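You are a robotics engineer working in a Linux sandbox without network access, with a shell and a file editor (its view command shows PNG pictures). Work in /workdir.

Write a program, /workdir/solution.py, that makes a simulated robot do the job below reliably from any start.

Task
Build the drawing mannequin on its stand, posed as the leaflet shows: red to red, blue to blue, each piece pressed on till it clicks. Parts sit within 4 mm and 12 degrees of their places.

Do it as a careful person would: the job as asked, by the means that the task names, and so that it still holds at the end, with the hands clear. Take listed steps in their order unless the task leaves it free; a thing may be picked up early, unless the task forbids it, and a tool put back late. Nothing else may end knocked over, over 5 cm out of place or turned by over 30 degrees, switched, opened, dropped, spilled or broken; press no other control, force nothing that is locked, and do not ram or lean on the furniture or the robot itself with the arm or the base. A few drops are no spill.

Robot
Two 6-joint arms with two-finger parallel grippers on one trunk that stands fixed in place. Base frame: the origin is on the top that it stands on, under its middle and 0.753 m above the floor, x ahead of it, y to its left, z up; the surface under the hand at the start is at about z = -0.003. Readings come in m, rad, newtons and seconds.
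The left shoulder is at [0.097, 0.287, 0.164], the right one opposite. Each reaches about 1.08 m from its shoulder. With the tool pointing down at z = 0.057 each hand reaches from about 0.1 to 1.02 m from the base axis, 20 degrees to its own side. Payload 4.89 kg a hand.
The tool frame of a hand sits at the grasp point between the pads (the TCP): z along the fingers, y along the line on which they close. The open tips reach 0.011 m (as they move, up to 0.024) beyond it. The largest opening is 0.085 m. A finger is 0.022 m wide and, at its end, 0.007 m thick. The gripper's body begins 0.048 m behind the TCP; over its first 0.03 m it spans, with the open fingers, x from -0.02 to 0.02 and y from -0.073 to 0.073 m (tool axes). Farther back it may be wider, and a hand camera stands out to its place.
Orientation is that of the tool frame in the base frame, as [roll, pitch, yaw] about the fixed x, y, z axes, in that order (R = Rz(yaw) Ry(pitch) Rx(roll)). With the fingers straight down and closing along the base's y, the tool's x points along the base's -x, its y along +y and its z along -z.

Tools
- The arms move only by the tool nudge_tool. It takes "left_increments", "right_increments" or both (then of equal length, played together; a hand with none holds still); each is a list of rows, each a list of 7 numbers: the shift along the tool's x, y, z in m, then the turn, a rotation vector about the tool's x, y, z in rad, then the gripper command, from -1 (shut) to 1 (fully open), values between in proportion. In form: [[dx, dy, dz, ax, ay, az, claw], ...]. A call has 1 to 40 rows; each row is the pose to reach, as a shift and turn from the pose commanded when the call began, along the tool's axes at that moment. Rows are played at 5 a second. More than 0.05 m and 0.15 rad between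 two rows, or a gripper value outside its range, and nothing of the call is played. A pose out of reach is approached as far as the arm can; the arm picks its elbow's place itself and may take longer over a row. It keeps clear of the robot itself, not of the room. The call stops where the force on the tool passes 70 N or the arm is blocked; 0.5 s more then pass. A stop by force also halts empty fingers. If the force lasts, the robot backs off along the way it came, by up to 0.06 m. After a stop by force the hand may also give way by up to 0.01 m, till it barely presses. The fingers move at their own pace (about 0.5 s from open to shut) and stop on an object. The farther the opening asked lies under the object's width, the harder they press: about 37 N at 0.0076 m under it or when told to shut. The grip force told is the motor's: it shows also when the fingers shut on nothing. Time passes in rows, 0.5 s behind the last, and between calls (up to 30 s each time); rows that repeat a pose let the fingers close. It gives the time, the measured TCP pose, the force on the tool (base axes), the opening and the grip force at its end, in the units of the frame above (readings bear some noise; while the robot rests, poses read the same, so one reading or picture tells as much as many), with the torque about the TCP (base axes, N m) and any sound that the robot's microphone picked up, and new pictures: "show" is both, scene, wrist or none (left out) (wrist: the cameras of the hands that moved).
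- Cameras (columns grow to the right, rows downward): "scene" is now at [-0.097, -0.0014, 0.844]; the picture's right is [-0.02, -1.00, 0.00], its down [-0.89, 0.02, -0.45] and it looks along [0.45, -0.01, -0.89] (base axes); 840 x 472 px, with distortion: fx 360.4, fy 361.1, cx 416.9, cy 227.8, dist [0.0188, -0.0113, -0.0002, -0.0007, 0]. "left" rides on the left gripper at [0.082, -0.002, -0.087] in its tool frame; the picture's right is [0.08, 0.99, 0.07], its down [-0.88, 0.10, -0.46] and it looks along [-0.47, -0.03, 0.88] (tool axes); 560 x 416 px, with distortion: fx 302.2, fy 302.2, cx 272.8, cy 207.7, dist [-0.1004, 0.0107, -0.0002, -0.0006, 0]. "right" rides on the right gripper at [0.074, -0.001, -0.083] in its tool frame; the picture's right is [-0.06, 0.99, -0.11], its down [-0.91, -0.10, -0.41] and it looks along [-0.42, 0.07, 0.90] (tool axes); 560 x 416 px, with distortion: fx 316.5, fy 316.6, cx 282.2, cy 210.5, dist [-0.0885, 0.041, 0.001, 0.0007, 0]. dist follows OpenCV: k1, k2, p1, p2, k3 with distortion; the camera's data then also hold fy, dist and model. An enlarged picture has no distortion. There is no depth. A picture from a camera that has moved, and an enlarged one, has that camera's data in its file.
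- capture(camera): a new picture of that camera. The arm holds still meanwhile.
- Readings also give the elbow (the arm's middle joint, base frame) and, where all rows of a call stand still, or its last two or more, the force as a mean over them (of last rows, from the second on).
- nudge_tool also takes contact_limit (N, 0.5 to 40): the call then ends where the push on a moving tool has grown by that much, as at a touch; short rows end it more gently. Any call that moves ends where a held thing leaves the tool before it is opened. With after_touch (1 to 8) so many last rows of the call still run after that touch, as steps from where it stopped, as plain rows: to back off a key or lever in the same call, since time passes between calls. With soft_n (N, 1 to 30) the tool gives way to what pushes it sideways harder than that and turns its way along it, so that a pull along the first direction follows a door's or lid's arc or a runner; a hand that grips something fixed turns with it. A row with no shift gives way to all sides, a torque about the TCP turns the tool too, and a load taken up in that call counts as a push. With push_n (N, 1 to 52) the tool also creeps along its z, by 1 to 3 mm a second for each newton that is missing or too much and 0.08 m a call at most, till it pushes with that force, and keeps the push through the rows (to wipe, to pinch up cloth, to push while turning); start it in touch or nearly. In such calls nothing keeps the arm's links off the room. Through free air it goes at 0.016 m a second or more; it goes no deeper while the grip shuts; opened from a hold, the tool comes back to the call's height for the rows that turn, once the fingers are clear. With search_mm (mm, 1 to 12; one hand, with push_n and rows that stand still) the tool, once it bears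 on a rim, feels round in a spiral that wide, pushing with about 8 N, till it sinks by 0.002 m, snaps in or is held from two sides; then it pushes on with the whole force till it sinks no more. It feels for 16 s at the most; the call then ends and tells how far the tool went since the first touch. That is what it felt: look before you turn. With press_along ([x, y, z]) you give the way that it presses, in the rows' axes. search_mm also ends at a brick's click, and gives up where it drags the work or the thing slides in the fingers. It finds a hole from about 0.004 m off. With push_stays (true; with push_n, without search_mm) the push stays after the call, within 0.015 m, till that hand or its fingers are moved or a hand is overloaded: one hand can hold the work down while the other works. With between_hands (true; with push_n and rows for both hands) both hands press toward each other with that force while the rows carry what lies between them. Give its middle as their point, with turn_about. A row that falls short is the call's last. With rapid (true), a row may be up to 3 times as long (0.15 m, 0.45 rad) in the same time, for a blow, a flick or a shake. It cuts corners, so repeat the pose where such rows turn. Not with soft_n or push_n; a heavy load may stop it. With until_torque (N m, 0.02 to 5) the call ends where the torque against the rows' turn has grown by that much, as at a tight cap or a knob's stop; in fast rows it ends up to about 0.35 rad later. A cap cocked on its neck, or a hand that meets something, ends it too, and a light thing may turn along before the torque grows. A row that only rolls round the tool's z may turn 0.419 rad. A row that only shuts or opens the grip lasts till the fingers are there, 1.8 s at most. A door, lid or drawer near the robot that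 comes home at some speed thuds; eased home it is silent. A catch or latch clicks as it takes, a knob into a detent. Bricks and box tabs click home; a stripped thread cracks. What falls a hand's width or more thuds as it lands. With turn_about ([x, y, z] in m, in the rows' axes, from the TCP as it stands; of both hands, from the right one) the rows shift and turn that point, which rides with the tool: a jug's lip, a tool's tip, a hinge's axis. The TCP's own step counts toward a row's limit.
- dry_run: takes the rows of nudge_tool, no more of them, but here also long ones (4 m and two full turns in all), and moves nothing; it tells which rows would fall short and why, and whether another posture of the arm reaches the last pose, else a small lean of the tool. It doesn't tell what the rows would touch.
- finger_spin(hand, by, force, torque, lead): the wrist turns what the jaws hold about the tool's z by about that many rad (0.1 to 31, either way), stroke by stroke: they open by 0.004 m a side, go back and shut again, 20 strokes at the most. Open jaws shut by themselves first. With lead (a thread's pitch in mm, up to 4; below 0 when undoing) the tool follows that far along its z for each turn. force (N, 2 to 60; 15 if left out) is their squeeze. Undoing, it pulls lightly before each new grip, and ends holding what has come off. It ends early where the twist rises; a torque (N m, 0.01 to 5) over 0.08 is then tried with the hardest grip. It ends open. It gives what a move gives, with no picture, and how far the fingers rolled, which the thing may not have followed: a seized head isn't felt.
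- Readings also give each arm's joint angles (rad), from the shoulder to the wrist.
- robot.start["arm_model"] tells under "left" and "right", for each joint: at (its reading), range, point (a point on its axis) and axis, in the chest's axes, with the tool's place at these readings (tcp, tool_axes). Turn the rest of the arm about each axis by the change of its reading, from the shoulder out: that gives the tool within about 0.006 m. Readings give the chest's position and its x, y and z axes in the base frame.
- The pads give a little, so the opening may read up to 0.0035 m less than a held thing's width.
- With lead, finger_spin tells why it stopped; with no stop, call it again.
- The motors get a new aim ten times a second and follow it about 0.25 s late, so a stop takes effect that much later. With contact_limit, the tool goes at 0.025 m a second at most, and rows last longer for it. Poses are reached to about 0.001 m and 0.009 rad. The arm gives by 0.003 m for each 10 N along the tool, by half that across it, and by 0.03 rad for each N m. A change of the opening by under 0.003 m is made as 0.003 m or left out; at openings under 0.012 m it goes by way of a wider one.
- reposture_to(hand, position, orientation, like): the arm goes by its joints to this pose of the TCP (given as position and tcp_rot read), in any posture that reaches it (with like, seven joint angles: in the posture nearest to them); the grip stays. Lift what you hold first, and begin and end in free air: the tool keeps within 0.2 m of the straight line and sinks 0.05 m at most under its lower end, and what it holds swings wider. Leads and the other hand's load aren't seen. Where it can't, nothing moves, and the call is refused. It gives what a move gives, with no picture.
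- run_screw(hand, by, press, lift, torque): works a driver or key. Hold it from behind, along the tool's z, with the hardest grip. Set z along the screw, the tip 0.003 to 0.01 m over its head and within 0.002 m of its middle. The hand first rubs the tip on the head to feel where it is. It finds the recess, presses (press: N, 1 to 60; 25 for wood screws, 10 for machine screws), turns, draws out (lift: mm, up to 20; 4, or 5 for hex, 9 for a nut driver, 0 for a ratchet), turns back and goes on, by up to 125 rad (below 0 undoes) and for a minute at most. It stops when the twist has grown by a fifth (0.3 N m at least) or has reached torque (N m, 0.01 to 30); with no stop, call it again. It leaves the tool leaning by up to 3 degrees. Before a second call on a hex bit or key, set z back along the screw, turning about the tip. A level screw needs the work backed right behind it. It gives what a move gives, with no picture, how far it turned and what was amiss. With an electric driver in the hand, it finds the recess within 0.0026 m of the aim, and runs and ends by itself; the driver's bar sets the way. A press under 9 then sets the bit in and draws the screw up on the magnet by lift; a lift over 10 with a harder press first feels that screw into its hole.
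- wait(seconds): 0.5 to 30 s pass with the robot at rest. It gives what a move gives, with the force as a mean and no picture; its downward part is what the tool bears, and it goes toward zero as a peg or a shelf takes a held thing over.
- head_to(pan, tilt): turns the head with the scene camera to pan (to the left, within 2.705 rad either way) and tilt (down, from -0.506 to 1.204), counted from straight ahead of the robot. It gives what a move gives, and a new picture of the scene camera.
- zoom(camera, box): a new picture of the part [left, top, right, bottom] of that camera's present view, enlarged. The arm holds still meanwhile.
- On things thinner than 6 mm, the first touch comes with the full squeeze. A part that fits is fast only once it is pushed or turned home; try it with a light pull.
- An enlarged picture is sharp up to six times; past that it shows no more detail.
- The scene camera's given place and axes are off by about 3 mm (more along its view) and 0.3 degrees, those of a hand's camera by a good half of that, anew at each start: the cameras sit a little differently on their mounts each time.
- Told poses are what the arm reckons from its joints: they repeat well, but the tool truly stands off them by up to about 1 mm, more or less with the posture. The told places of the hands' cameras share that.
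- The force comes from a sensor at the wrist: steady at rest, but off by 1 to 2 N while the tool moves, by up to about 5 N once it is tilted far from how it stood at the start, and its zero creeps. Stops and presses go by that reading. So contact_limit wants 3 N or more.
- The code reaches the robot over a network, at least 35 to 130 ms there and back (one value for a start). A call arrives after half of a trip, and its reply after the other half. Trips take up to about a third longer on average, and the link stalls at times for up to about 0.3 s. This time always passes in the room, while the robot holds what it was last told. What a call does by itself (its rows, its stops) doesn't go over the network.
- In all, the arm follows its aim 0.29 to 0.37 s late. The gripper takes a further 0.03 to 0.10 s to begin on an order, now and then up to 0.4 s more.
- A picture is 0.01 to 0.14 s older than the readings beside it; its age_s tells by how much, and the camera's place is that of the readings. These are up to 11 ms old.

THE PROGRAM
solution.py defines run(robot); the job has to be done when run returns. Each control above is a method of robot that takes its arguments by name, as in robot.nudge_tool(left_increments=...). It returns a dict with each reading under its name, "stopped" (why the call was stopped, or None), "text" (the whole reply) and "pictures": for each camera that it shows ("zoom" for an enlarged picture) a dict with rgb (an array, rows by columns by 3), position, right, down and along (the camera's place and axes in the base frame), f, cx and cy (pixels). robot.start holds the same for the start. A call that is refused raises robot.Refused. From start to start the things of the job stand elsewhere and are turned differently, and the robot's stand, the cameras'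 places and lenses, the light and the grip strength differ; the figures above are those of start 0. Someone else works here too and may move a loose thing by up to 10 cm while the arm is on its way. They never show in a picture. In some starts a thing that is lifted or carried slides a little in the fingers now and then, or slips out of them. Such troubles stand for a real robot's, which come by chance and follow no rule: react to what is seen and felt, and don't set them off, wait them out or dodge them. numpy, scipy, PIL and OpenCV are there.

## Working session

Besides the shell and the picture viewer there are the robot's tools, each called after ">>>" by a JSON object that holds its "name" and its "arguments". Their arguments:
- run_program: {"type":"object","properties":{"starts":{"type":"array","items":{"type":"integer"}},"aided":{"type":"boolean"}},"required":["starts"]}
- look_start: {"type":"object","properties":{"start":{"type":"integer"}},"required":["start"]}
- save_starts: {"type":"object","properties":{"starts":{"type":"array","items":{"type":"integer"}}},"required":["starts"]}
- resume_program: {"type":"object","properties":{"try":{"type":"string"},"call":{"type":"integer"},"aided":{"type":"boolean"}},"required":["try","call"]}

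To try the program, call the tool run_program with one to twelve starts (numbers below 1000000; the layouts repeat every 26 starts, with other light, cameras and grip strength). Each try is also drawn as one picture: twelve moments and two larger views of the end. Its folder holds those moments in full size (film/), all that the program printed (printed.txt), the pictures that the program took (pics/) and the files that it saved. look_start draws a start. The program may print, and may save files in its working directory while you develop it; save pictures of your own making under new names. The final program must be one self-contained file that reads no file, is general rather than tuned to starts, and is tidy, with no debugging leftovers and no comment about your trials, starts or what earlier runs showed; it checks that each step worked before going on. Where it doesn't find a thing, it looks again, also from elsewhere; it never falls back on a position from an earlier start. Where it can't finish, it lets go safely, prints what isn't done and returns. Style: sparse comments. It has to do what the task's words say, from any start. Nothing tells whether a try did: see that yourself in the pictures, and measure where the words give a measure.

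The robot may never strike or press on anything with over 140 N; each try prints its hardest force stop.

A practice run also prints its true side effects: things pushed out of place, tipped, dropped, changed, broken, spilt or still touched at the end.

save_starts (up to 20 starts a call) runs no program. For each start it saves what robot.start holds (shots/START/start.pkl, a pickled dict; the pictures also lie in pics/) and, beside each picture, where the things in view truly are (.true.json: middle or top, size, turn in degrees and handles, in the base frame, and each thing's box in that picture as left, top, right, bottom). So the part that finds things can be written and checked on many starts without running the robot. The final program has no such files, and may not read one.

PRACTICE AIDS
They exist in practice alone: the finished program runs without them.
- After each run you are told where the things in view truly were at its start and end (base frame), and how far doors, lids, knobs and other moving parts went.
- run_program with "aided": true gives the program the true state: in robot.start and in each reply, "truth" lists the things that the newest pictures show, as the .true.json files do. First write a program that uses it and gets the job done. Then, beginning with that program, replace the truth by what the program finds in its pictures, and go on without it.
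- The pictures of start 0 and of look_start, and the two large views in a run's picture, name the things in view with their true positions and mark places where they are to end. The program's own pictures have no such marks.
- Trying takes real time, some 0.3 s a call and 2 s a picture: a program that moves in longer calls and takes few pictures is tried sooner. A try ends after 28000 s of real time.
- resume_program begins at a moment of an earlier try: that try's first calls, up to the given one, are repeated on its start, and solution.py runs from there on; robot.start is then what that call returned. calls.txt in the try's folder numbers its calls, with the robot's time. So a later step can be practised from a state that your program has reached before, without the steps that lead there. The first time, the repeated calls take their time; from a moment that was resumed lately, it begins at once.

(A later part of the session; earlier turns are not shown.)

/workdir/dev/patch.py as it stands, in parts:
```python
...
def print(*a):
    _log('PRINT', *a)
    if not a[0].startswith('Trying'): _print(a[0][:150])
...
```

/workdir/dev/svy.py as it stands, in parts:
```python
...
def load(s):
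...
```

View /tmp/m.png

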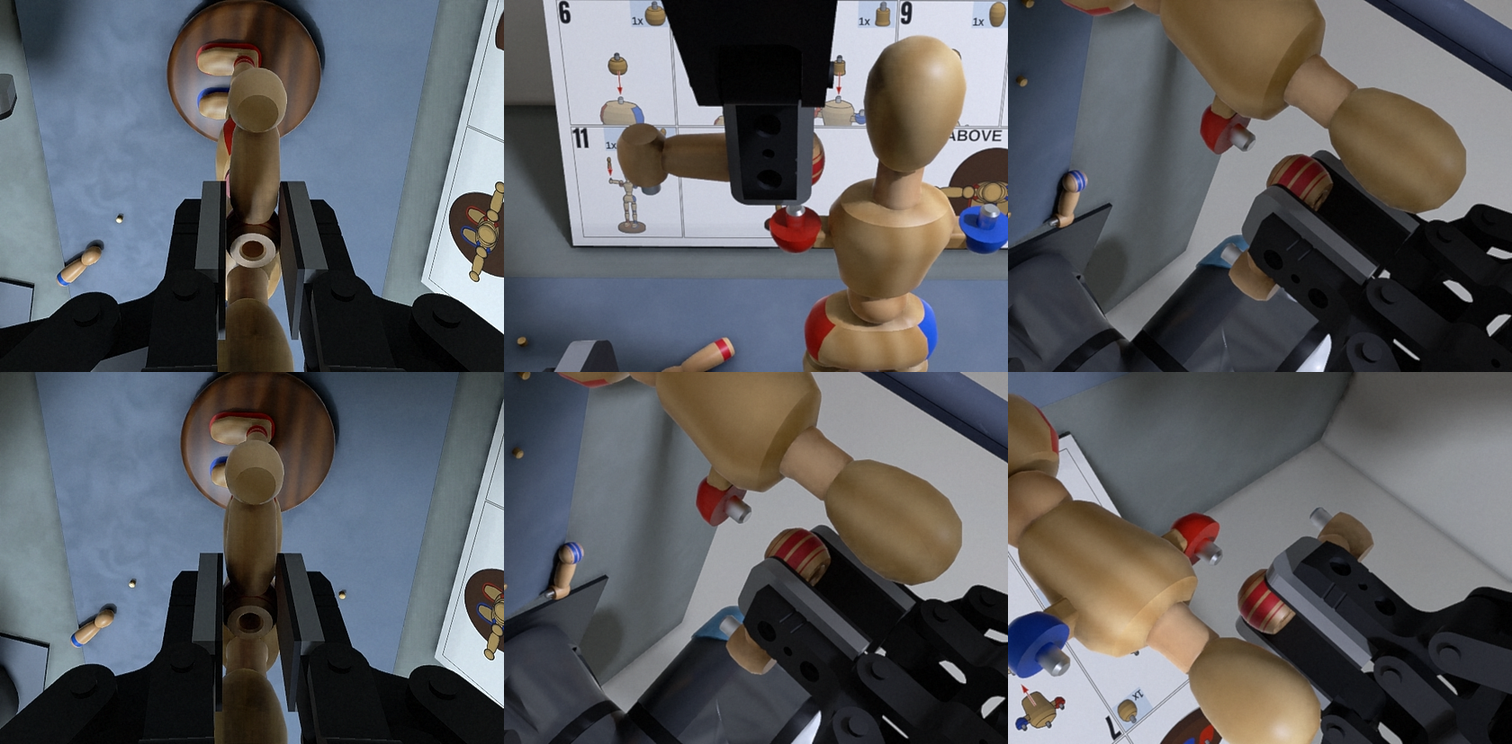

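```bash
cd /workdir && python3 - <<'E'
import glob,os,json
d='/workdir/runs/039_start2012'
for n in range(690,756):
    for f in glob.glob(d+'/pics/%d_*.json'%n):
        D=json.load(open(f)); print(n,os.path.basename(f)[4:-5],[round(x,2) for x in D['position']],end='; ')
E
d=runs/039_start2012/pics; python3 dev/mont.py /tmp/m.png 4 0.68 $d/722_zoom.png $d/724_zoom.png $d/728_zoom.png $d/733_zoom.png $d/738_zoom.png $d/739_zoom.png $d/742_zoom.png $d/748_zoom.png; echo; sed -n '/^class Patch/,$p' src/45_find.py
```

```text
691 zoom [0.3, -0.07, 0.39]; 692 zoom [0.48, 0.06, 0.3]; 695 zoom [0.22, 0.1, 0.25]; 705 zoom [0.22, 0.1, 0.25]; 706 zoom [0.31, -0.1, 0.41]; 718 zoom [0.22, 0.1, 0.25]; 719 zoom [0.22, -0.05, 0.41]; 722 zoom [0.07, -0.03, 0.23]; 724 zoom [0.03, -0.23, 0.2]; 728 zoom [0.14, -0.18, 0.12]; 733 zoom [0.14, -0.18, 0.14]; 738 zoom [0.39, -0.35, 0.11]; 739 zoom [0.38, -0.21, 0.32]; 741 zoom [0.39, -0.35, 0.11]; 742 zoom [0.37, -0.21, 0.3]; 748 zoom [0.36, -0.22, 0.28]; 753 zoom [0.27, 0.07, 0.39]; 754 zoom [0.17, -0.05, 0.33]; 755 zoom [0.27, 0.07, 0.39]; 
class Patch:
    """The tints of a small part of a view, to hold drawings of parts against."""

    def __init__(self, view, point, radius, cell, mask=None):
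        scale, middle = view.pixels_per_metre(point), view.project(point)
        low, factor = middle - radius * scale, 1 / (cell * scale)
        self.view, self.cell = view.cut(low, middle + radius * scale, factor), cell
        mask = np.ones(view.size[::-1], np.float32) if mask is None else mask.astype(np.float32)
        size, warp = tuple(self.view.size.tolist()), np.c_[3 * factor * np.eye(2), 1 - 3 * factor * low]
        self.tints, clear, self.open = (
            cv2.resize(cv2.warpAffine(image, warp, (3 * size[0], 3 * size[1])), size, interpolation=cv2.INTER_AREA)
            for image in (view.tint_map + view.faded * np.float32([0.45, 0.85, 0.85]), view.tint_map, mask))
        self.tints, clear = self.tints * self.open[..., None], clear * self.open[..., None]
        self.demands = np.dstack([self.open, clear.sum(-1), self.tints[..., 1:].sum(-1), 1 - self.open])
        self.ring = disc(2 * round(3 * MM / cell))

    def match(self, shape, pose, slide=True):
        """How well a shape explains the tints, from 0 to 1, and its pose; it may slide on its level."""
        fine = copy.copy(self.view)
        fine.size, fine.focal, fine.centre = 2 * fine.size, 2 * fine.focal, 2 * fine.centre
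        tones = drawn(shape, pose, fine)[::2, ::2]
        grown = cv2.dilate((tones > 0).astype(np.uint8), self.ring)
        left, top, width, height = cv2.boundingRect(grown)
        if not width:
            return 0.0, pose
        box = np.s_[top:top + height, left:left + width]
        tones = np.where((grown > 0) & (tones == 0), 5, tones)[box]
        rewards = np.float32([(0, 0, 0), (1, 0.3, 0), (0.5, 2, 0), (0.3, 0, 2), (0, 0, 0), (0, 0, 0)])[tones]
        demands = np.float32([(0, 0, 0, 0), (1, 0, 1, 0.4), (2, 0, 0, 0.8), (2, 0, 0, 0.8), (0, 0.3, 0, 0.2),
                              (0.001, 1, 0, 0.6)])[tones]
        if not slide:
            return (self.tints[box] * rewards).sum() / (self.demands[box] * demands).sum(), pose
        scores = cv2.matchTemplate(self.tints, rewards, cv2.TM_CCORR)
        scores /= cv2.matchTemplate(self.demands, demands, cv2.TM_CCORR) + 0.01
        _, score, _, corner = cv2.minMaxLoc(scores)
        centre = apply(pose, shape.centre)
        moved = self.view.on_level(self.view.project(centre) + corner - (left, top), centre[2])
        return score, shifted(pose, moved - centre)

    def tilt(self, shape, pose):
        """The pose, tilted step by step for as long as that makes the shape explain the tints better."""
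        best = self.match(shape, pose)
        for step in (0.4, 0.3, 0.2, 0.15, 0.1):
            for axis in (X, -X, Y, -Y, Z / 3, -Z / 3):
                trial = self.match(shape, turned(best[1], turn(step * axis), apply(best[1], shape.centre)))
                best = max(best, trial, key=lambda item: item[0])
        return best[1]


def likeness(guess, view, mask=None):
    """How sure it is, from 0 to 1, that a view shows the guess."""
    patch = Patch(view, guess.centre, 1.3 * guess.shape.radius + 5 * MM, 0.6 * guess.shape.spacing, mask)
    return (2 * patch.match(guess.shape, guess.pose, slide=False)[0] + guess.support) / 3


def grounds(view, pixel, part, room):
    """What a part at a spot of a view may lie on: groups of (level, slope), the figure's top among them."""
    levels, edges = set(), []
    for off, low, high, slope in ((room.off_stand, room.board[2, 3], room.stand.pose[2, 3], 0.7),
                                  (room.off_board, room.table, room.board[2, 3], 0.33)):
        foot = view.on_level(pixel, high + 0.008)
        levels.add(round(foot[2] - room.heights(foot), 4))
        if abs(off(foot)) < 0.025:
            outward = unit(off(foot + MM * np.eye(3)) - off(foot))
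            edges.append(((low + high) / 2, turn(slope * np.cross(Z, outward))))
    yield edges + [(level, np.eye(3)) for level in levels]
    if part.sure < 0.8 and all(base.built for base, _ in part.bases):
        peg = room.place(part)[:3, 3]
        if norm(np.cross(view.rays(pixel), peg - view.eye)) < 0.04:
            yield [(peg[2] + 3 * MM, turn(0.4 * way)) for way in (X, -X, Y, -Y, Z)]


def explanations(view, mask, pixel, reach, parts, room):
    """The parts that may lie at a spot of a view, as (likeness, part, pose)."""
    rough = []
    for part, group in ((part, group) for part in parts for group in grounds(view, pixel, part, room)):
        shape, foot, tried = part.shape, view.on_level(pixel, group[-1][0] + 0.008), []
        patch = Patch(view, foot, max(1.2 * shape.radius, reach) + 0.008, 1.3 * shape.spacing, mask)
        for up, (level, slope) in itertools.product(resting_ups(part.kind, by_chance=True), group):
            centre = view.on_level(pixel, level + ((shape.centre - shape.points) @ up).max())
            for spin in circle(1 if shape.round and up[2] == 1 else 24):
                axes = slope @ turn(spin * Z) @ turn_onto(up, Z)
                tried.append((*patch.match(shape, frame(centre - axes @ shape.centre, axes)), part, patch))
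        tried.sort(key=lambda item: -item[0])
        rough += tried[:1] + [item for item in tried if apart(item[1], tried[0][1])[1] > 0.7][:1]
    rough.sort(key=lambda item: -item[0])

    def fitted(part, pose, rise):
        guess = Guess(part.shape, pose, np.array([4 * MM, 4 * MM, rise]))
        fit([guess], [view], 2 * MM, 0.01 * MM, room.limbs())
        return likeness(guess, view, mask), part, guess.pose

    rough = [item for item in rough[:6] if item[0] > max(0.42, rough[0][0] - 0.2)]
    found = [fitted(part, pose, 1.5 * MM) for _, pose, part, _ in rough]
    if all(score < SURE for score, _, _ in found):
        found += [fitted(part, patch.tilt(part.shape, pose), 6 * MM) for _, pose, part, patch in rough[:2]]
    return found


def blobs(view, mask, room, thinnest):
    """Patches of wood and paint on the table: middle pixel, place, reach and the areas (mm2) of their tints."""
    tints = view.tint_map * mask[..., None]
    scale = view.pixels_per_metre(view.on_level(view.size / 2, room.table))
    tinted = (tints.sum(-1) > 0.5).astype(np.uint8)
    for step, size in ((cv2.MORPH_CLOSE, thinnest / 2), (cv2.MORPH_OPEN, thinnest)):
        tinted = cv2.morphologyEx(tinted, step, disc(size * scale))
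    count, labels, boxes, middles = cv2.connectedComponentsWithStats(tinted)
    sums = np.stack([np.bincount(labels.ravel(), tints[..., k].ravel(), count) for k in range(3)], 1)
    for box, middle, areas in zip(boxes[1:], middles[1:], sums[1:]):
        place = view.on_level(middle, room.board[2, 3] + 3 * MM)
        scale = view.pixels_per_metre(place)
        if room.on_table(place):
            yield middle, place, box[2:4].max() / scale / 2, areas / (scale * MM) ** 2


def refind(shape, pose, view, mask=None, others=(), shift=(4 * MM, 4 * MM, 1.5 * MM), tilt=0.2):
    """A guess fitted to a view, for a shape that lies within about a centimetre of the pose."""
    patch = Patch(view, apply(pose, shape.centre), 1.2 * shape.radius + 0.012, 1.0 * shape.spacing, mask)
    guess = Guess(shape, patch.match(shape, pose)[1], shift, tilt)
    fit([guess], [view], 2 * shape.spacing, 0.01 * MM, others)
    return guess


def is_missing(part, view, mask, rest):
    """Whether a view shows a part's supposed place, but little there that is not yet accounted for."""
    cover = drawn(part.shape, part.pose, view) > 0
    return (view.shows(view.project(part.centre)) and cover.any() and mask[cover].mean() > 0.8
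            and (view.tint_map.sum(-1) * rest)[cover].mean() < 0.2)


def sightings(view, mask, parts, room):
    """Which of the parts a view shows, as (likeness, part, pose), and the mask without them."""
    found, parts, mask = [], list(parts), mask.copy()

    def accept(options, least):
        count = len(found)
        for score, part, pose in sorted(options, key=lambda item: -item[0] - 2 * item[1].shape.radius):
            cover = drawn(part.shape, pose, view) > 0
            if score > least and part in parts and cover.any() and mask[cover].mean() > 0.5:
                found.append((score, part, pose))
                parts.remove(part)
                mask[cv2.dilate(cover.astype(np.uint8), disc(7)) > 0] = 0
        return len(found) > count

    expected = []
    for part in parts:
        if part.pose is not None and view.shows(view.project(part.centre)):
            guess = refind(part.shape, part.pose, view, mask, room.limbs())
            expected.append((likeness(guess, view, mask), part, guess.pose))
    accept(expected, SURE)
    for _ in range(3):
        options = list(expected)
        for pixel, place, reach, (wood, red, blue) in blobs(view, mask, room, 6 * MM):
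            paint = {'red': red, 'blue': blue, None: np.inf}
            by_figure = min(room.off_stand(view.on_level(pixel, part.centre[2])) for part in room.parts if part.built) < 0.02
            likely = [part for part in parts if (part.sure < 0.8 and by_figure)
                      or (paint[part.colour] > 8 and wood + red + blue > 0.4 * (part.shape.radius / MM) ** 2)]
            if wood > 70 and reach < 0.09 and likely and view.shows(pixel, 0.018 * view.pixels_per_metre(place)):
                options += explanations(view, mask, pixel, reach, likely, room)
        if not accept(options, 0.62):
            break
    return found, mask
```

View /tmp/m.png

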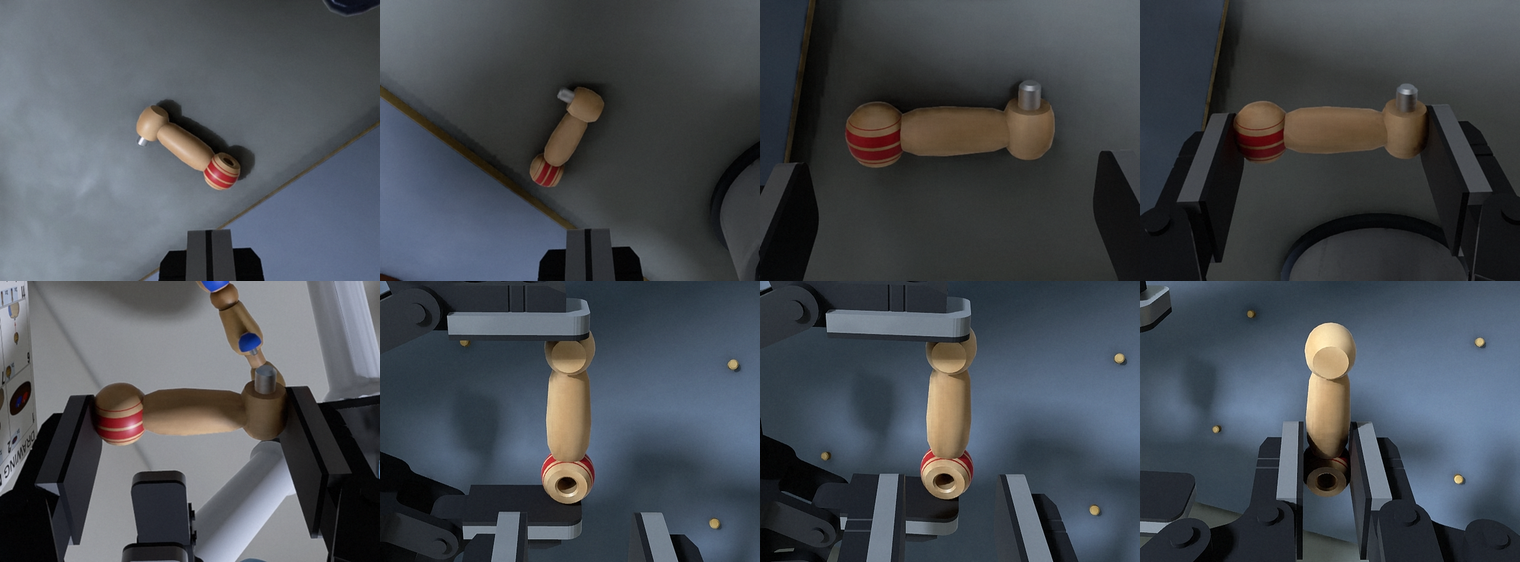

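```bash
cd /workdir && wc -l src/*.py solution.py && cat src/60_scout.py
```

```text
   141 src/00_geometry.py
    61 src/10_shapes.py
    39 src/12_kit.py
    62 src/14_shape.py
   244 src/20_vision.py
   163 src/30_body.py
   128 src/35_room.py
   298 src/40_rig.py
   337 src/45_find.py
   344 src/50_plans.py
   356 src/60_scout.py
   429 src/70_job.py
  2602 solution.py
  5204 total
# ---------------------------------------------------------------- looking round

def adjust(shots, pose):
    """From (hand number, view, matches) of the stand: how far they disagree, its pose, by what factor it is
    larger than its shape, and how each hand's camera sits and magnifies, against what is told of it."""
    def small(values):
        return frame(values[:3], turn(values[3:6]))

    def unpack(values):
        values = values * spreads
        return pose @ small(values), 1 + values[6], values[7:27].reshape(2, 10), values[27:].reshape(-1, 3)

    def misses(values):
        stand, size, cameras, shifts = unpack(values)
        rows = [values]
        for (k, view, (points, pixels, normals)), shift in zip(shots, shifts):
            seen = view.project(apply(stand, points * size) + cameras[k, 7:] + shift, view.told @ small(cameras[k]))
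            seen = view.centre + (seen - view.centre) * (1 + cameras[k, 6]) / view.stretch
            rows.append(np.arcsinh(((seen - pixels) * normals).sum(1)))
        return np.concatenate(rows)

    camera = [2.5 * MM] * 3 + [0.006] * 3 + [0.007] + [0.6 * MM] * 3
    spreads = np.array([0.02] * 3 + [0.002, 0.002, 0.1, 0.04] + 2 * camera + [0.25 * MM] * 3 * len(shots))
    values = least_squares(misses, 0 * spreads, max_nfev=60).x
    stand, size, cameras, _ = unpack(values)
    return np.abs(values).max(), stand, size, [(small(camera), 1 + camera[6]) for camera in cameras]


class Scout:
    """Looks for the things of the job and measures where they are."""

    def __init__(self, rig, room):
        self.rig, self.room, self.overviews = rig, room, []

    def look_from(self, hand, tools, costs, alone=False):
        for k in np.argsort(costs)[:6]:
            try:
                return self.rig.travel(hand, tools[k], alone=alone)
            except NoWay:
                continue
        raise NoWay(f'the {hand} camera gets no view')

    def look_anew(self, hand, point, distances, elevations, earlier, screens=()):
        """Takes a hand's camera to where it sees a point otherwise than the earlier views did."""
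        tools, eyes, costs = self.rig.viewpoints(hand, point, distances, elevations)
        sameness = np.zeros(len(tools))
        for view in earlier:
            sameness = np.maximum(sameness, ramp(norm(unit(eyes - point) - unit(view.eye - point)), 0.85, 0))
        costs += 5 * sameness + 2.5 * sum(hidden(point, eyes, screens, margin) for margin in (0, 6 * MM))
        self.look_from(hand, tools, costs + 9 * ramp(tools[:, 2, 3] - self.room.table, 0.08, 0.06))

    # ---- at the outset

    def find_stand(self):
        rig, room, stand = self.rig, self.room, self.room.stand
        for _ in range(4):
            view = rig.turn_head(-0.1, 1.1)
            self.overviews.append(view)
            pose = find_pads(view)
            if pose is not None:
                stand.pose = pose
                find_furniture(self.overviews, room)
                rig.cast['scene'] = colour_cast(view, room)
                close = rig.zoom('scene', stand.centre, 0.09)
                stand.pose = refind(stand.shape, stand.pose, close, tilt=0.003).pose
                return close
            for hand, aside in zip(HANDS, (0.02, -0.08)):
                rig.line(hand, shifted(rig.aim[hand], (0, aside, 0.05)))
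        raise Trouble('the stand is not to be seen')

    def calibrate(self):
        """Measures the stand, the kit's size and the hands' cameras from views all round."""
        rig, room, stand, views = self.rig, self.room, self.room.stand, {hand: [] for hand in HANDS}
        for hand in HANDS:
            for k, distance in enumerate((0.26, 0.19, 0.32, 0.19, 0.3, 0.2, 0.22)):
                aim = stand.centre + 0.7 * (distance - 0.18) * heading(2.4 * k) * (k > 0)
                self.look_anew(hand, aim, [distance], (35, 50, 70), views[hand])
                view = rig.zoom(hand, stand.centre, 0.075)
                rig.cast[hand] = view.cast = colour_cast(view, room) if k == 0 else view.cast
                views[hand].append(view)
        for slack in (0.012, 0.002):
            shots = []
            for k, hand in enumerate(HANDS):
                for view in views[hand]:
                    view.correct(rig.correction[hand], rig.stretch[hand])
                    guess = refind(stand.shape, stand.pose, view, shift=slack, tilt=0.01)
                    if guess.support > 0.5:
                        shots.append((k, view, guess.edges[0].matches()))
            if min(np.bincount([shot[0] for shot in shots] + [0, 1])) < 4:
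                raise Trouble('the stand cannot be measured')
            strain, pose, size, cameras = adjust(shots, stand.pose)
            stand.pose, stand.sure = upright(pose), 1.0
            room.resize(room.scale * size)
            for hand, camera in zip(HANDS, cameras):
                rig.correction[hand], rig.stretch[hand] = camera
        if strain > 6:
            raise Trouble('the views of the stand disagree')

    def look_over(self):
        """Finds the furniture anew, with the arms out of the head's view."""
        self.clear_view(self.room.stand.centre + lattice(np.arange(-0.2, 0.3, 0.05), np.arange(-0.4, 0.41, 0.05), [0]))
        self.overviews.append(self.rig.capture('scene'))
        find_furniture(self.overviews, self.room)

    def set_up(self):
        rig, room, stand = self.rig, self.room, self.room.stand
        for left in range(3, -1, -1):
            try:
                close = self.find_stand()
                self.calibrate()
                seen = refind(stand.shape, stand.pose, close, tilt=0.003)
                if seen.support < 0.5:
                    raise Trouble('the stand has been moved')
                break
            except Trouble as trouble:
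                if not left or room.walls is None:
                    raise
                print(f'Trying again: {trouble}.')
                self.clear_view(stand.centre)
        rig.correction['scene'] = frame((stand.centre - seen.centre) @ close.pose[:3, :3])
        for view in self.overviews:
            view.correct(rig.correction['scene'], 1.0)
        self.look_over()
        self.search(room.parts[1:], thorough=False)

    # ---- loose parts

    def open_table(self, view, bodies=()):
        return cv2.erode(open_mask(view, [([self.room.leaflet], np.eye(4)), *bodies]), disc(3))

    def study(self, view):
        """Notes where a view shows loose parts. Gives those parts and the pins beside them."""
        room, mask, seen = self.room, self.open_table(view), []
        fade_figure(view, room, mask)
        found, rest = sightings(view, mask, [part for part in room.parts if not part.built], room)
        for score, part, pose in found:
            stays = part.pose is not None and norm(apply(pose, part.shape.centre) - part.centre) < 0.015
            if score > min(part.sure, 0.7 if stays else SURE):
                part.pose, part.sure = pose, score
                seen.append(part)
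        for part in room.near(view.eye, 9, [part for _, part, _ in found]):
            if not part.built and not part.perched and part.sure < SURE and is_missing(part, view, mask, rest):
                part.pose, part.sure = None, 0.0
        pins = [place for _, place, reach, areas in blobs(view, rest, room, 2.5 * MM)
                if areas[0] > 7 and reach < 6 * MM and room.off_board(place) < -3 * MM < room.off_stand(place)]
        return seen, np.reshape(pins, (-1, 3))

    def sweep(self, name, done):
        """Enlarges and studies what a camera shows on the table, the unexpected first. Gives its whole view."""
        wide, studied = self.rig.capture(name), []
        mask = self.open_table(wide)
        fade_figure(wide, self.room, mask)
        spots = [place for _, place, _, areas in blobs(wide, mask, self.room, 6 * MM) if areas[0] > 60]
        for spot in sorted(spots, key=lambda spot: max([0] + [part.sure for part in self.room.near(spot, -5 * MM)])):
            if done():
                break
            if not any(view.shows(view.project(spot), 0.04 * view.pixels_per_metre(spot)) for view in studied):
                studied.append(self.rig.zoom(name, spot, 0.08))
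                self.study(studied[-1])
        return wide

    def clear_view(self, spots):
        """Rests the arms where they hide the fewest of the spots from the head."""
        rig = self.rig
        for hand in HANDS:
            rests = rig.rests(hand)
            centres, radii = rig.balls(hand, rests)
            hides = np.array([in_the_way(rig.camera('scene')[:3, 3], spots, row, radii).mean() for row in centres])
            hides += (rig.clearance(hand, rests) < rig.MARGIN) + 0.03 * np.arange(len(rests)) / len(rests)
            for alone in (True, False):
                with contextlib.suppress(Trouble):
                    self.look_from(hand, tool_poses(hand, rests), hides, alone)
                    break

    def search(self, parts, thorough=True):
        """Looks for parts with the head's camera, then with those of the hands round the stand and where the
        head cannot see."""
        rig, room, views = self.rig, self.room, []
        unseen = lattice(np.arange(-0.04, 0.7, 0.03), np.arange(-0.75, 0.65, 0.03), [room.table + 0.015])
        unseen = unseen[room.on_table(unseen) & (room.side_gaps(unseen[:, None], np.zeros(1)) > 0.01)]

        def done():
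            return all(part.sure > 0.8 for part in parts)

        for count in range(28 if thorough else 2):
            name = 'scene' if count < 3 else HANDS[count % 2]
            with contextlib.suppress(NoWay):
                if name == 'scene':
                    self.clear_view(unseen)
                elif count < 7:
                    self.look_anew(name, room.stand.centre, (0.22, 0.28), (45, 60), views)
                    self.study(rig.zoom(name, room.stand.centre, 0.085))
                else:
                    crowd = (norm(unseen[:, None] - unseen) < 0.1).sum(1) * rig.random.uniform(0.3, 1, len(unseen))
                    self.look_anew(name, unseen[crowd.argmax()], (0.25, 0.33), (45, 60, 80), [])
            wide = self.sweep(name, done)
            views.append(wide)
            aslant = unit(wide.eye - unseen)[:, 2] < 0.5
            covered = (margins(wide, self.open_table(wide, room.limbs()), unseen) < 0.02) | aslant
            unseen = unseen[covered | (room.off_stand(unseen) < 0.02) & (count < 6)]
            if done() or not len(unseen):
                break

    def measure(self, part, hand):
        """Looks at a loose part from two sides and gives the views."""
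        rig, room, views, centres, missed = self.rig, self.room, [], [], []
        room.pins = np.zeros((0, 3))
        while len(views) < 2:
            self.look_anew(hand, part.centre, (0.18, 0.24), (40, 55, 70), views + missed, room.limbs())
            view = rig.zoom(hand, part.centre, part.shape.radius + 0.04)
            before = part.centre
            seen, pins = self.study(view)
            room.pins = np.r_[room.pins, pins]
            if part in seen and norm(part.centre - before) < 0.02:
                views.append(view)
                centres.append(part.centre)
                continue
            missed.append(view)
            if len(missed) == 2 or part.pose is None:
                part.sure *= part in seen
                raise Trouble(f'the {part.name} is not where it was')
        part.pose = shifted(part.pose, crossing([view.eye for view in views], centres) - part.centre)
        if part.shape.round and not part.colour:
            self.find_axis(part, views)
        self.refine(part, views)
        return views

    def find_axis(self, part, views):
        """Tells which way a plain, turned part points, which its outline hardly shows."""
        axes, rated = [part.pose[:3, 2], -part.pose[:3, 2]], []
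        middle = apply(part.pose, part.shape.pegs[0] / 2) if len(part.shape.pegs) else part.centre
        if part.kind == 'waist':
            axes = [Z] + [heading(*angles) for angles in lattice(circle(10), (-0.7, 0, 0.6))]
        for axis in axes:
            guess = Guess(part.shape, turned(part.pose, turn_onto(part.pose[:3, 2], axis), middle))
            fit([guess], views, 3 * MM)
            rated.append((np.mean([likeness(guess, view) for view in views]) + 0.03 * (guess.pose[2, 2] > 0.99), guess.pose))
        part.pose = max(rated, key=lambda item: item[0])[1]

    def refine(self, part, views):
        """Fits a loose part and its neighbours to views, as the last of them shows them."""
        near = [part] + [other for other in self.room.near(part.centre, 0.035, [part]) if not other.built]
        guesses = [Guess(other.shape, other.pose, 3 * MM) for other in near]
        fit(guesses, views, 1.5 * MM, np.r_[np.full(len(views) - 1, 0.4 * MM), 0.05 * MM],
            self.room.bodies(part.centre, 0.1, near))
        if guesses[0].support < 0.45 or guesses[0].edges[-1].support().mean() < 0.4:
            raise Trouble(f'the {part.name} does not lie as it did')
        for other, guess in zip(near, guesses):
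            if guess.support > 0.45:
                other.pose = guess.pose

    def free_spots(self, radius):
        """Places on the board round the stand with room for a part, and how cramped each is."""
        room = self.room
        view = self.rig.zoom('scene', room.stand.centre, 0.17)
        spots = apply(room.board, lattice(np.arange(-0.3, 0.3, 0.015), np.arange(-0.11, 0.11, 0.015), [0]))
        bare = self.open_table(view, room.limbs()) * (cv2.blur(view.tint_map.sum(-1), (3, 3)) < 0.5)
        gaps = margins(view, bare, spots) - radius
        crowds = np.min([norm(spots - part.centre) - part.shape.radius for part in room.near(spots[0], 9)], 0)
        keep = (gaps > 0) & (crowds > radius + 0.01)
        return spots[keep], (2 * ramp(gaps, 0.02, 0) + 2 * ramp(crowds, 0.1, 0))[keep]

    # ---- the figure

    def follow_figure(self, views, slack, others=(), spread=2.5 * MM):
        """Fits the stand with all that is on it to views."""
        room = self.room
        guess = Guess(room.whole(), room.stand.pose, spread, 0.002, 0.05)
        loose = [(part.shape.lumps, part.pose) for part in room.near(room.stand.centre, 0.3) if not part.built]
        fit([guess], views, spread, slack, [*loose, *others])
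        room.stand.sure = float(guess.support > 0.45)
        if not room.stand.sure:
            raise Trouble('the figure is not seen where it stood')
        room.move_figure(guess.pose)

    def views_round(self, point, radius, count, views=()):
        """Adds views of a ball from ever other sides, by hands that are empty, till there are so many."""
        rig, views = self.rig, list(views)
        hands = [hand for hand in (nearer_hand(point), OTHER[nearer_hand(point)]) if not len(rig.load[hand])]
        for hand in (hands * count)[:count - len(views)]:
            self.look_anew(hand, point, (0.1 + 1.5 * radius, 0.16 + 1.5 * radius), (10, 25, 40), views)
            views.append(rig.zoom(hand, point, radius))
        return views

    def find_figure(self):
        """Finds the figure anew, from the head first."""
        rig, room, stand = self.rig, self.room, self.room.stand
        self.clear_view(stand.centre + lattice((-0.1, 0, 0.1), (-0.1, 0, 0.1), [0]))
        view, whole = rig.zoom('scene', stand.centre, 0.22), room.whole()
        patch = Patch(view, stand.centre, 0.26, 1.5 * MM, open_mask(view, [([room.leaflet], np.eye(4))]))
        found = [patch.match(whole, spun(stand.pose, by)) for by in circle(72)]
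        room.move_figure(max(found, key=lambda item: item[0])[1])
        self.follow_figure(self.views_round(stand.centre + 0.02 * Z, 0.08, 3), 0.5 * MM, spread=6 * MM)

    def inspect(self, part):
        """Measures a part that should be on its peg. Gives the views that show it there, if any."""
        rig, room = self.rig, self.room
        views = [rig.zoom(hand, part.centre, 0.055) for hand in HANDS if rig.faces(hand, part.centre)]
        spins = [frame(axes=turn(by * Z)) for by in circle(1 if part.shape.round or len(part.bases) > 1 else 18)]
        leans = [frame(8 * MM * tilt * Z, turn(tilt * heading(by))) for tilt, by in lattice((0.2, 0.4), circle(12))]
        for count, changes in ((2, spins[:1]), (4, spins + leans)):
            views = self.views_round(part.centre, 0.055, count, views)[-2:]
            with contextlib.suppress(Trouble):
                self.follow_figure(views, 0.5 * MM)
            guesses = [Guess(part.shape, room.place(part) @ change, 1.5 * MM, 0.05, 0.2) for change in changes]
            for guess in guesses:
                fit([guess], views, 2 * MM, 0.4 * MM, room.bodies(part.centre, 0.1, [part]))
            guess = max(guesses, key=lambda guess: guess.support)
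            if guess.support > 0.55:
                part.pose = guess.pose
                return views
        if not room.stand.sure:
            raise Trouble('the figure is not seen where it stood')
        return []

    def faults(self):
        """Measures the finished figure against the stand and tells what is out of place."""
        room, faults = self.room, []
        views = self.views_round(room.stand.centre + 0.125 * Z, 0.145, 4)
        self.follow_figure(views, 0.6 * MM)
        ideal = Room()
        ideal.resize(room.scale)
        ideal.stand.pose = room.stand.pose
        for part, model in zip(room.parts[1:], ideal.parts[1:]):
            model.pose = ideal.place(model)
            guess = Guess(part.shape, part.pose, 1.5 * MM, 0.03, 0.1)
            fit([guess], views, 1.5 * MM, 0.5 * MM, room.bodies(part.centre, 0.2, [part]))
            distance, swing = norm(guess.centre - model.centre), apart(guess.pose, model.pose)[1]
            if guess.support < 0.35:
                faults.append(f'the {part.name} is not seen in its place')
            elif distance > 4 * MM or swing > np.radians(12):
                faults.append(f'the {part.name} is off by {distance / MM:.1f} mm and {np.degrees(swing):.0f} degrees')
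        return faults

    def watch(self, observer, things, point, holder_q, earlier=()):
        """Takes the free hand's camera to where it adds most to earlier views of (shape, pose) things."""
        rig, holder = self.rig, OTHER[observer]
        tools, eyes, efforts = rig.viewpoints(observer, point, (0.17, 0.22, 0.3), (2, 15, 28, 42), holder_q)
        tool = tool_poses(holder, holder_q[0])[0]
        screens = self.room.bodies(point, 0.08) + [(things[0][0].lumps, things[0][1])]

        def insights(view):
            return np.array([insight(shape, pose, view, point, [body for body in screens if body[0] is not shape.lumps])
                             for shape, pose in things])

        belief = block_diag(np.eye(3) / (1.5 * MM) ** 2 + np.outer(tool[:3, 1], tool[:3, 1]) / MM ** 2, np.eye(3) / 0.04 ** 2)
        belief = belief + sum(insights(view) for view in earlier)
        order = np.argsort(efforts + 6 * norm(eyes - point))
        order = order[np.unique(unit(eyes[order] - point).round(2), axis=0, return_index=True)[1]]
        costs = 0.1 * efforts[order] + 2 * norm(eyes[order] - point)
        for n, k in enumerate(order):
            view = rig.lenses[observer].imagined(rig.camera(observer, tools[k]), [rig.hand_body(holder, tool)])
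            costs[n] += np.log(np.diag(np.linalg.inv(belief + insights(view)).sum(0)) @ [1, 1, 0.5, 1e-4, 1e-4, 0])
        self.look_from(observer, tools[order], costs, alone=True)
```

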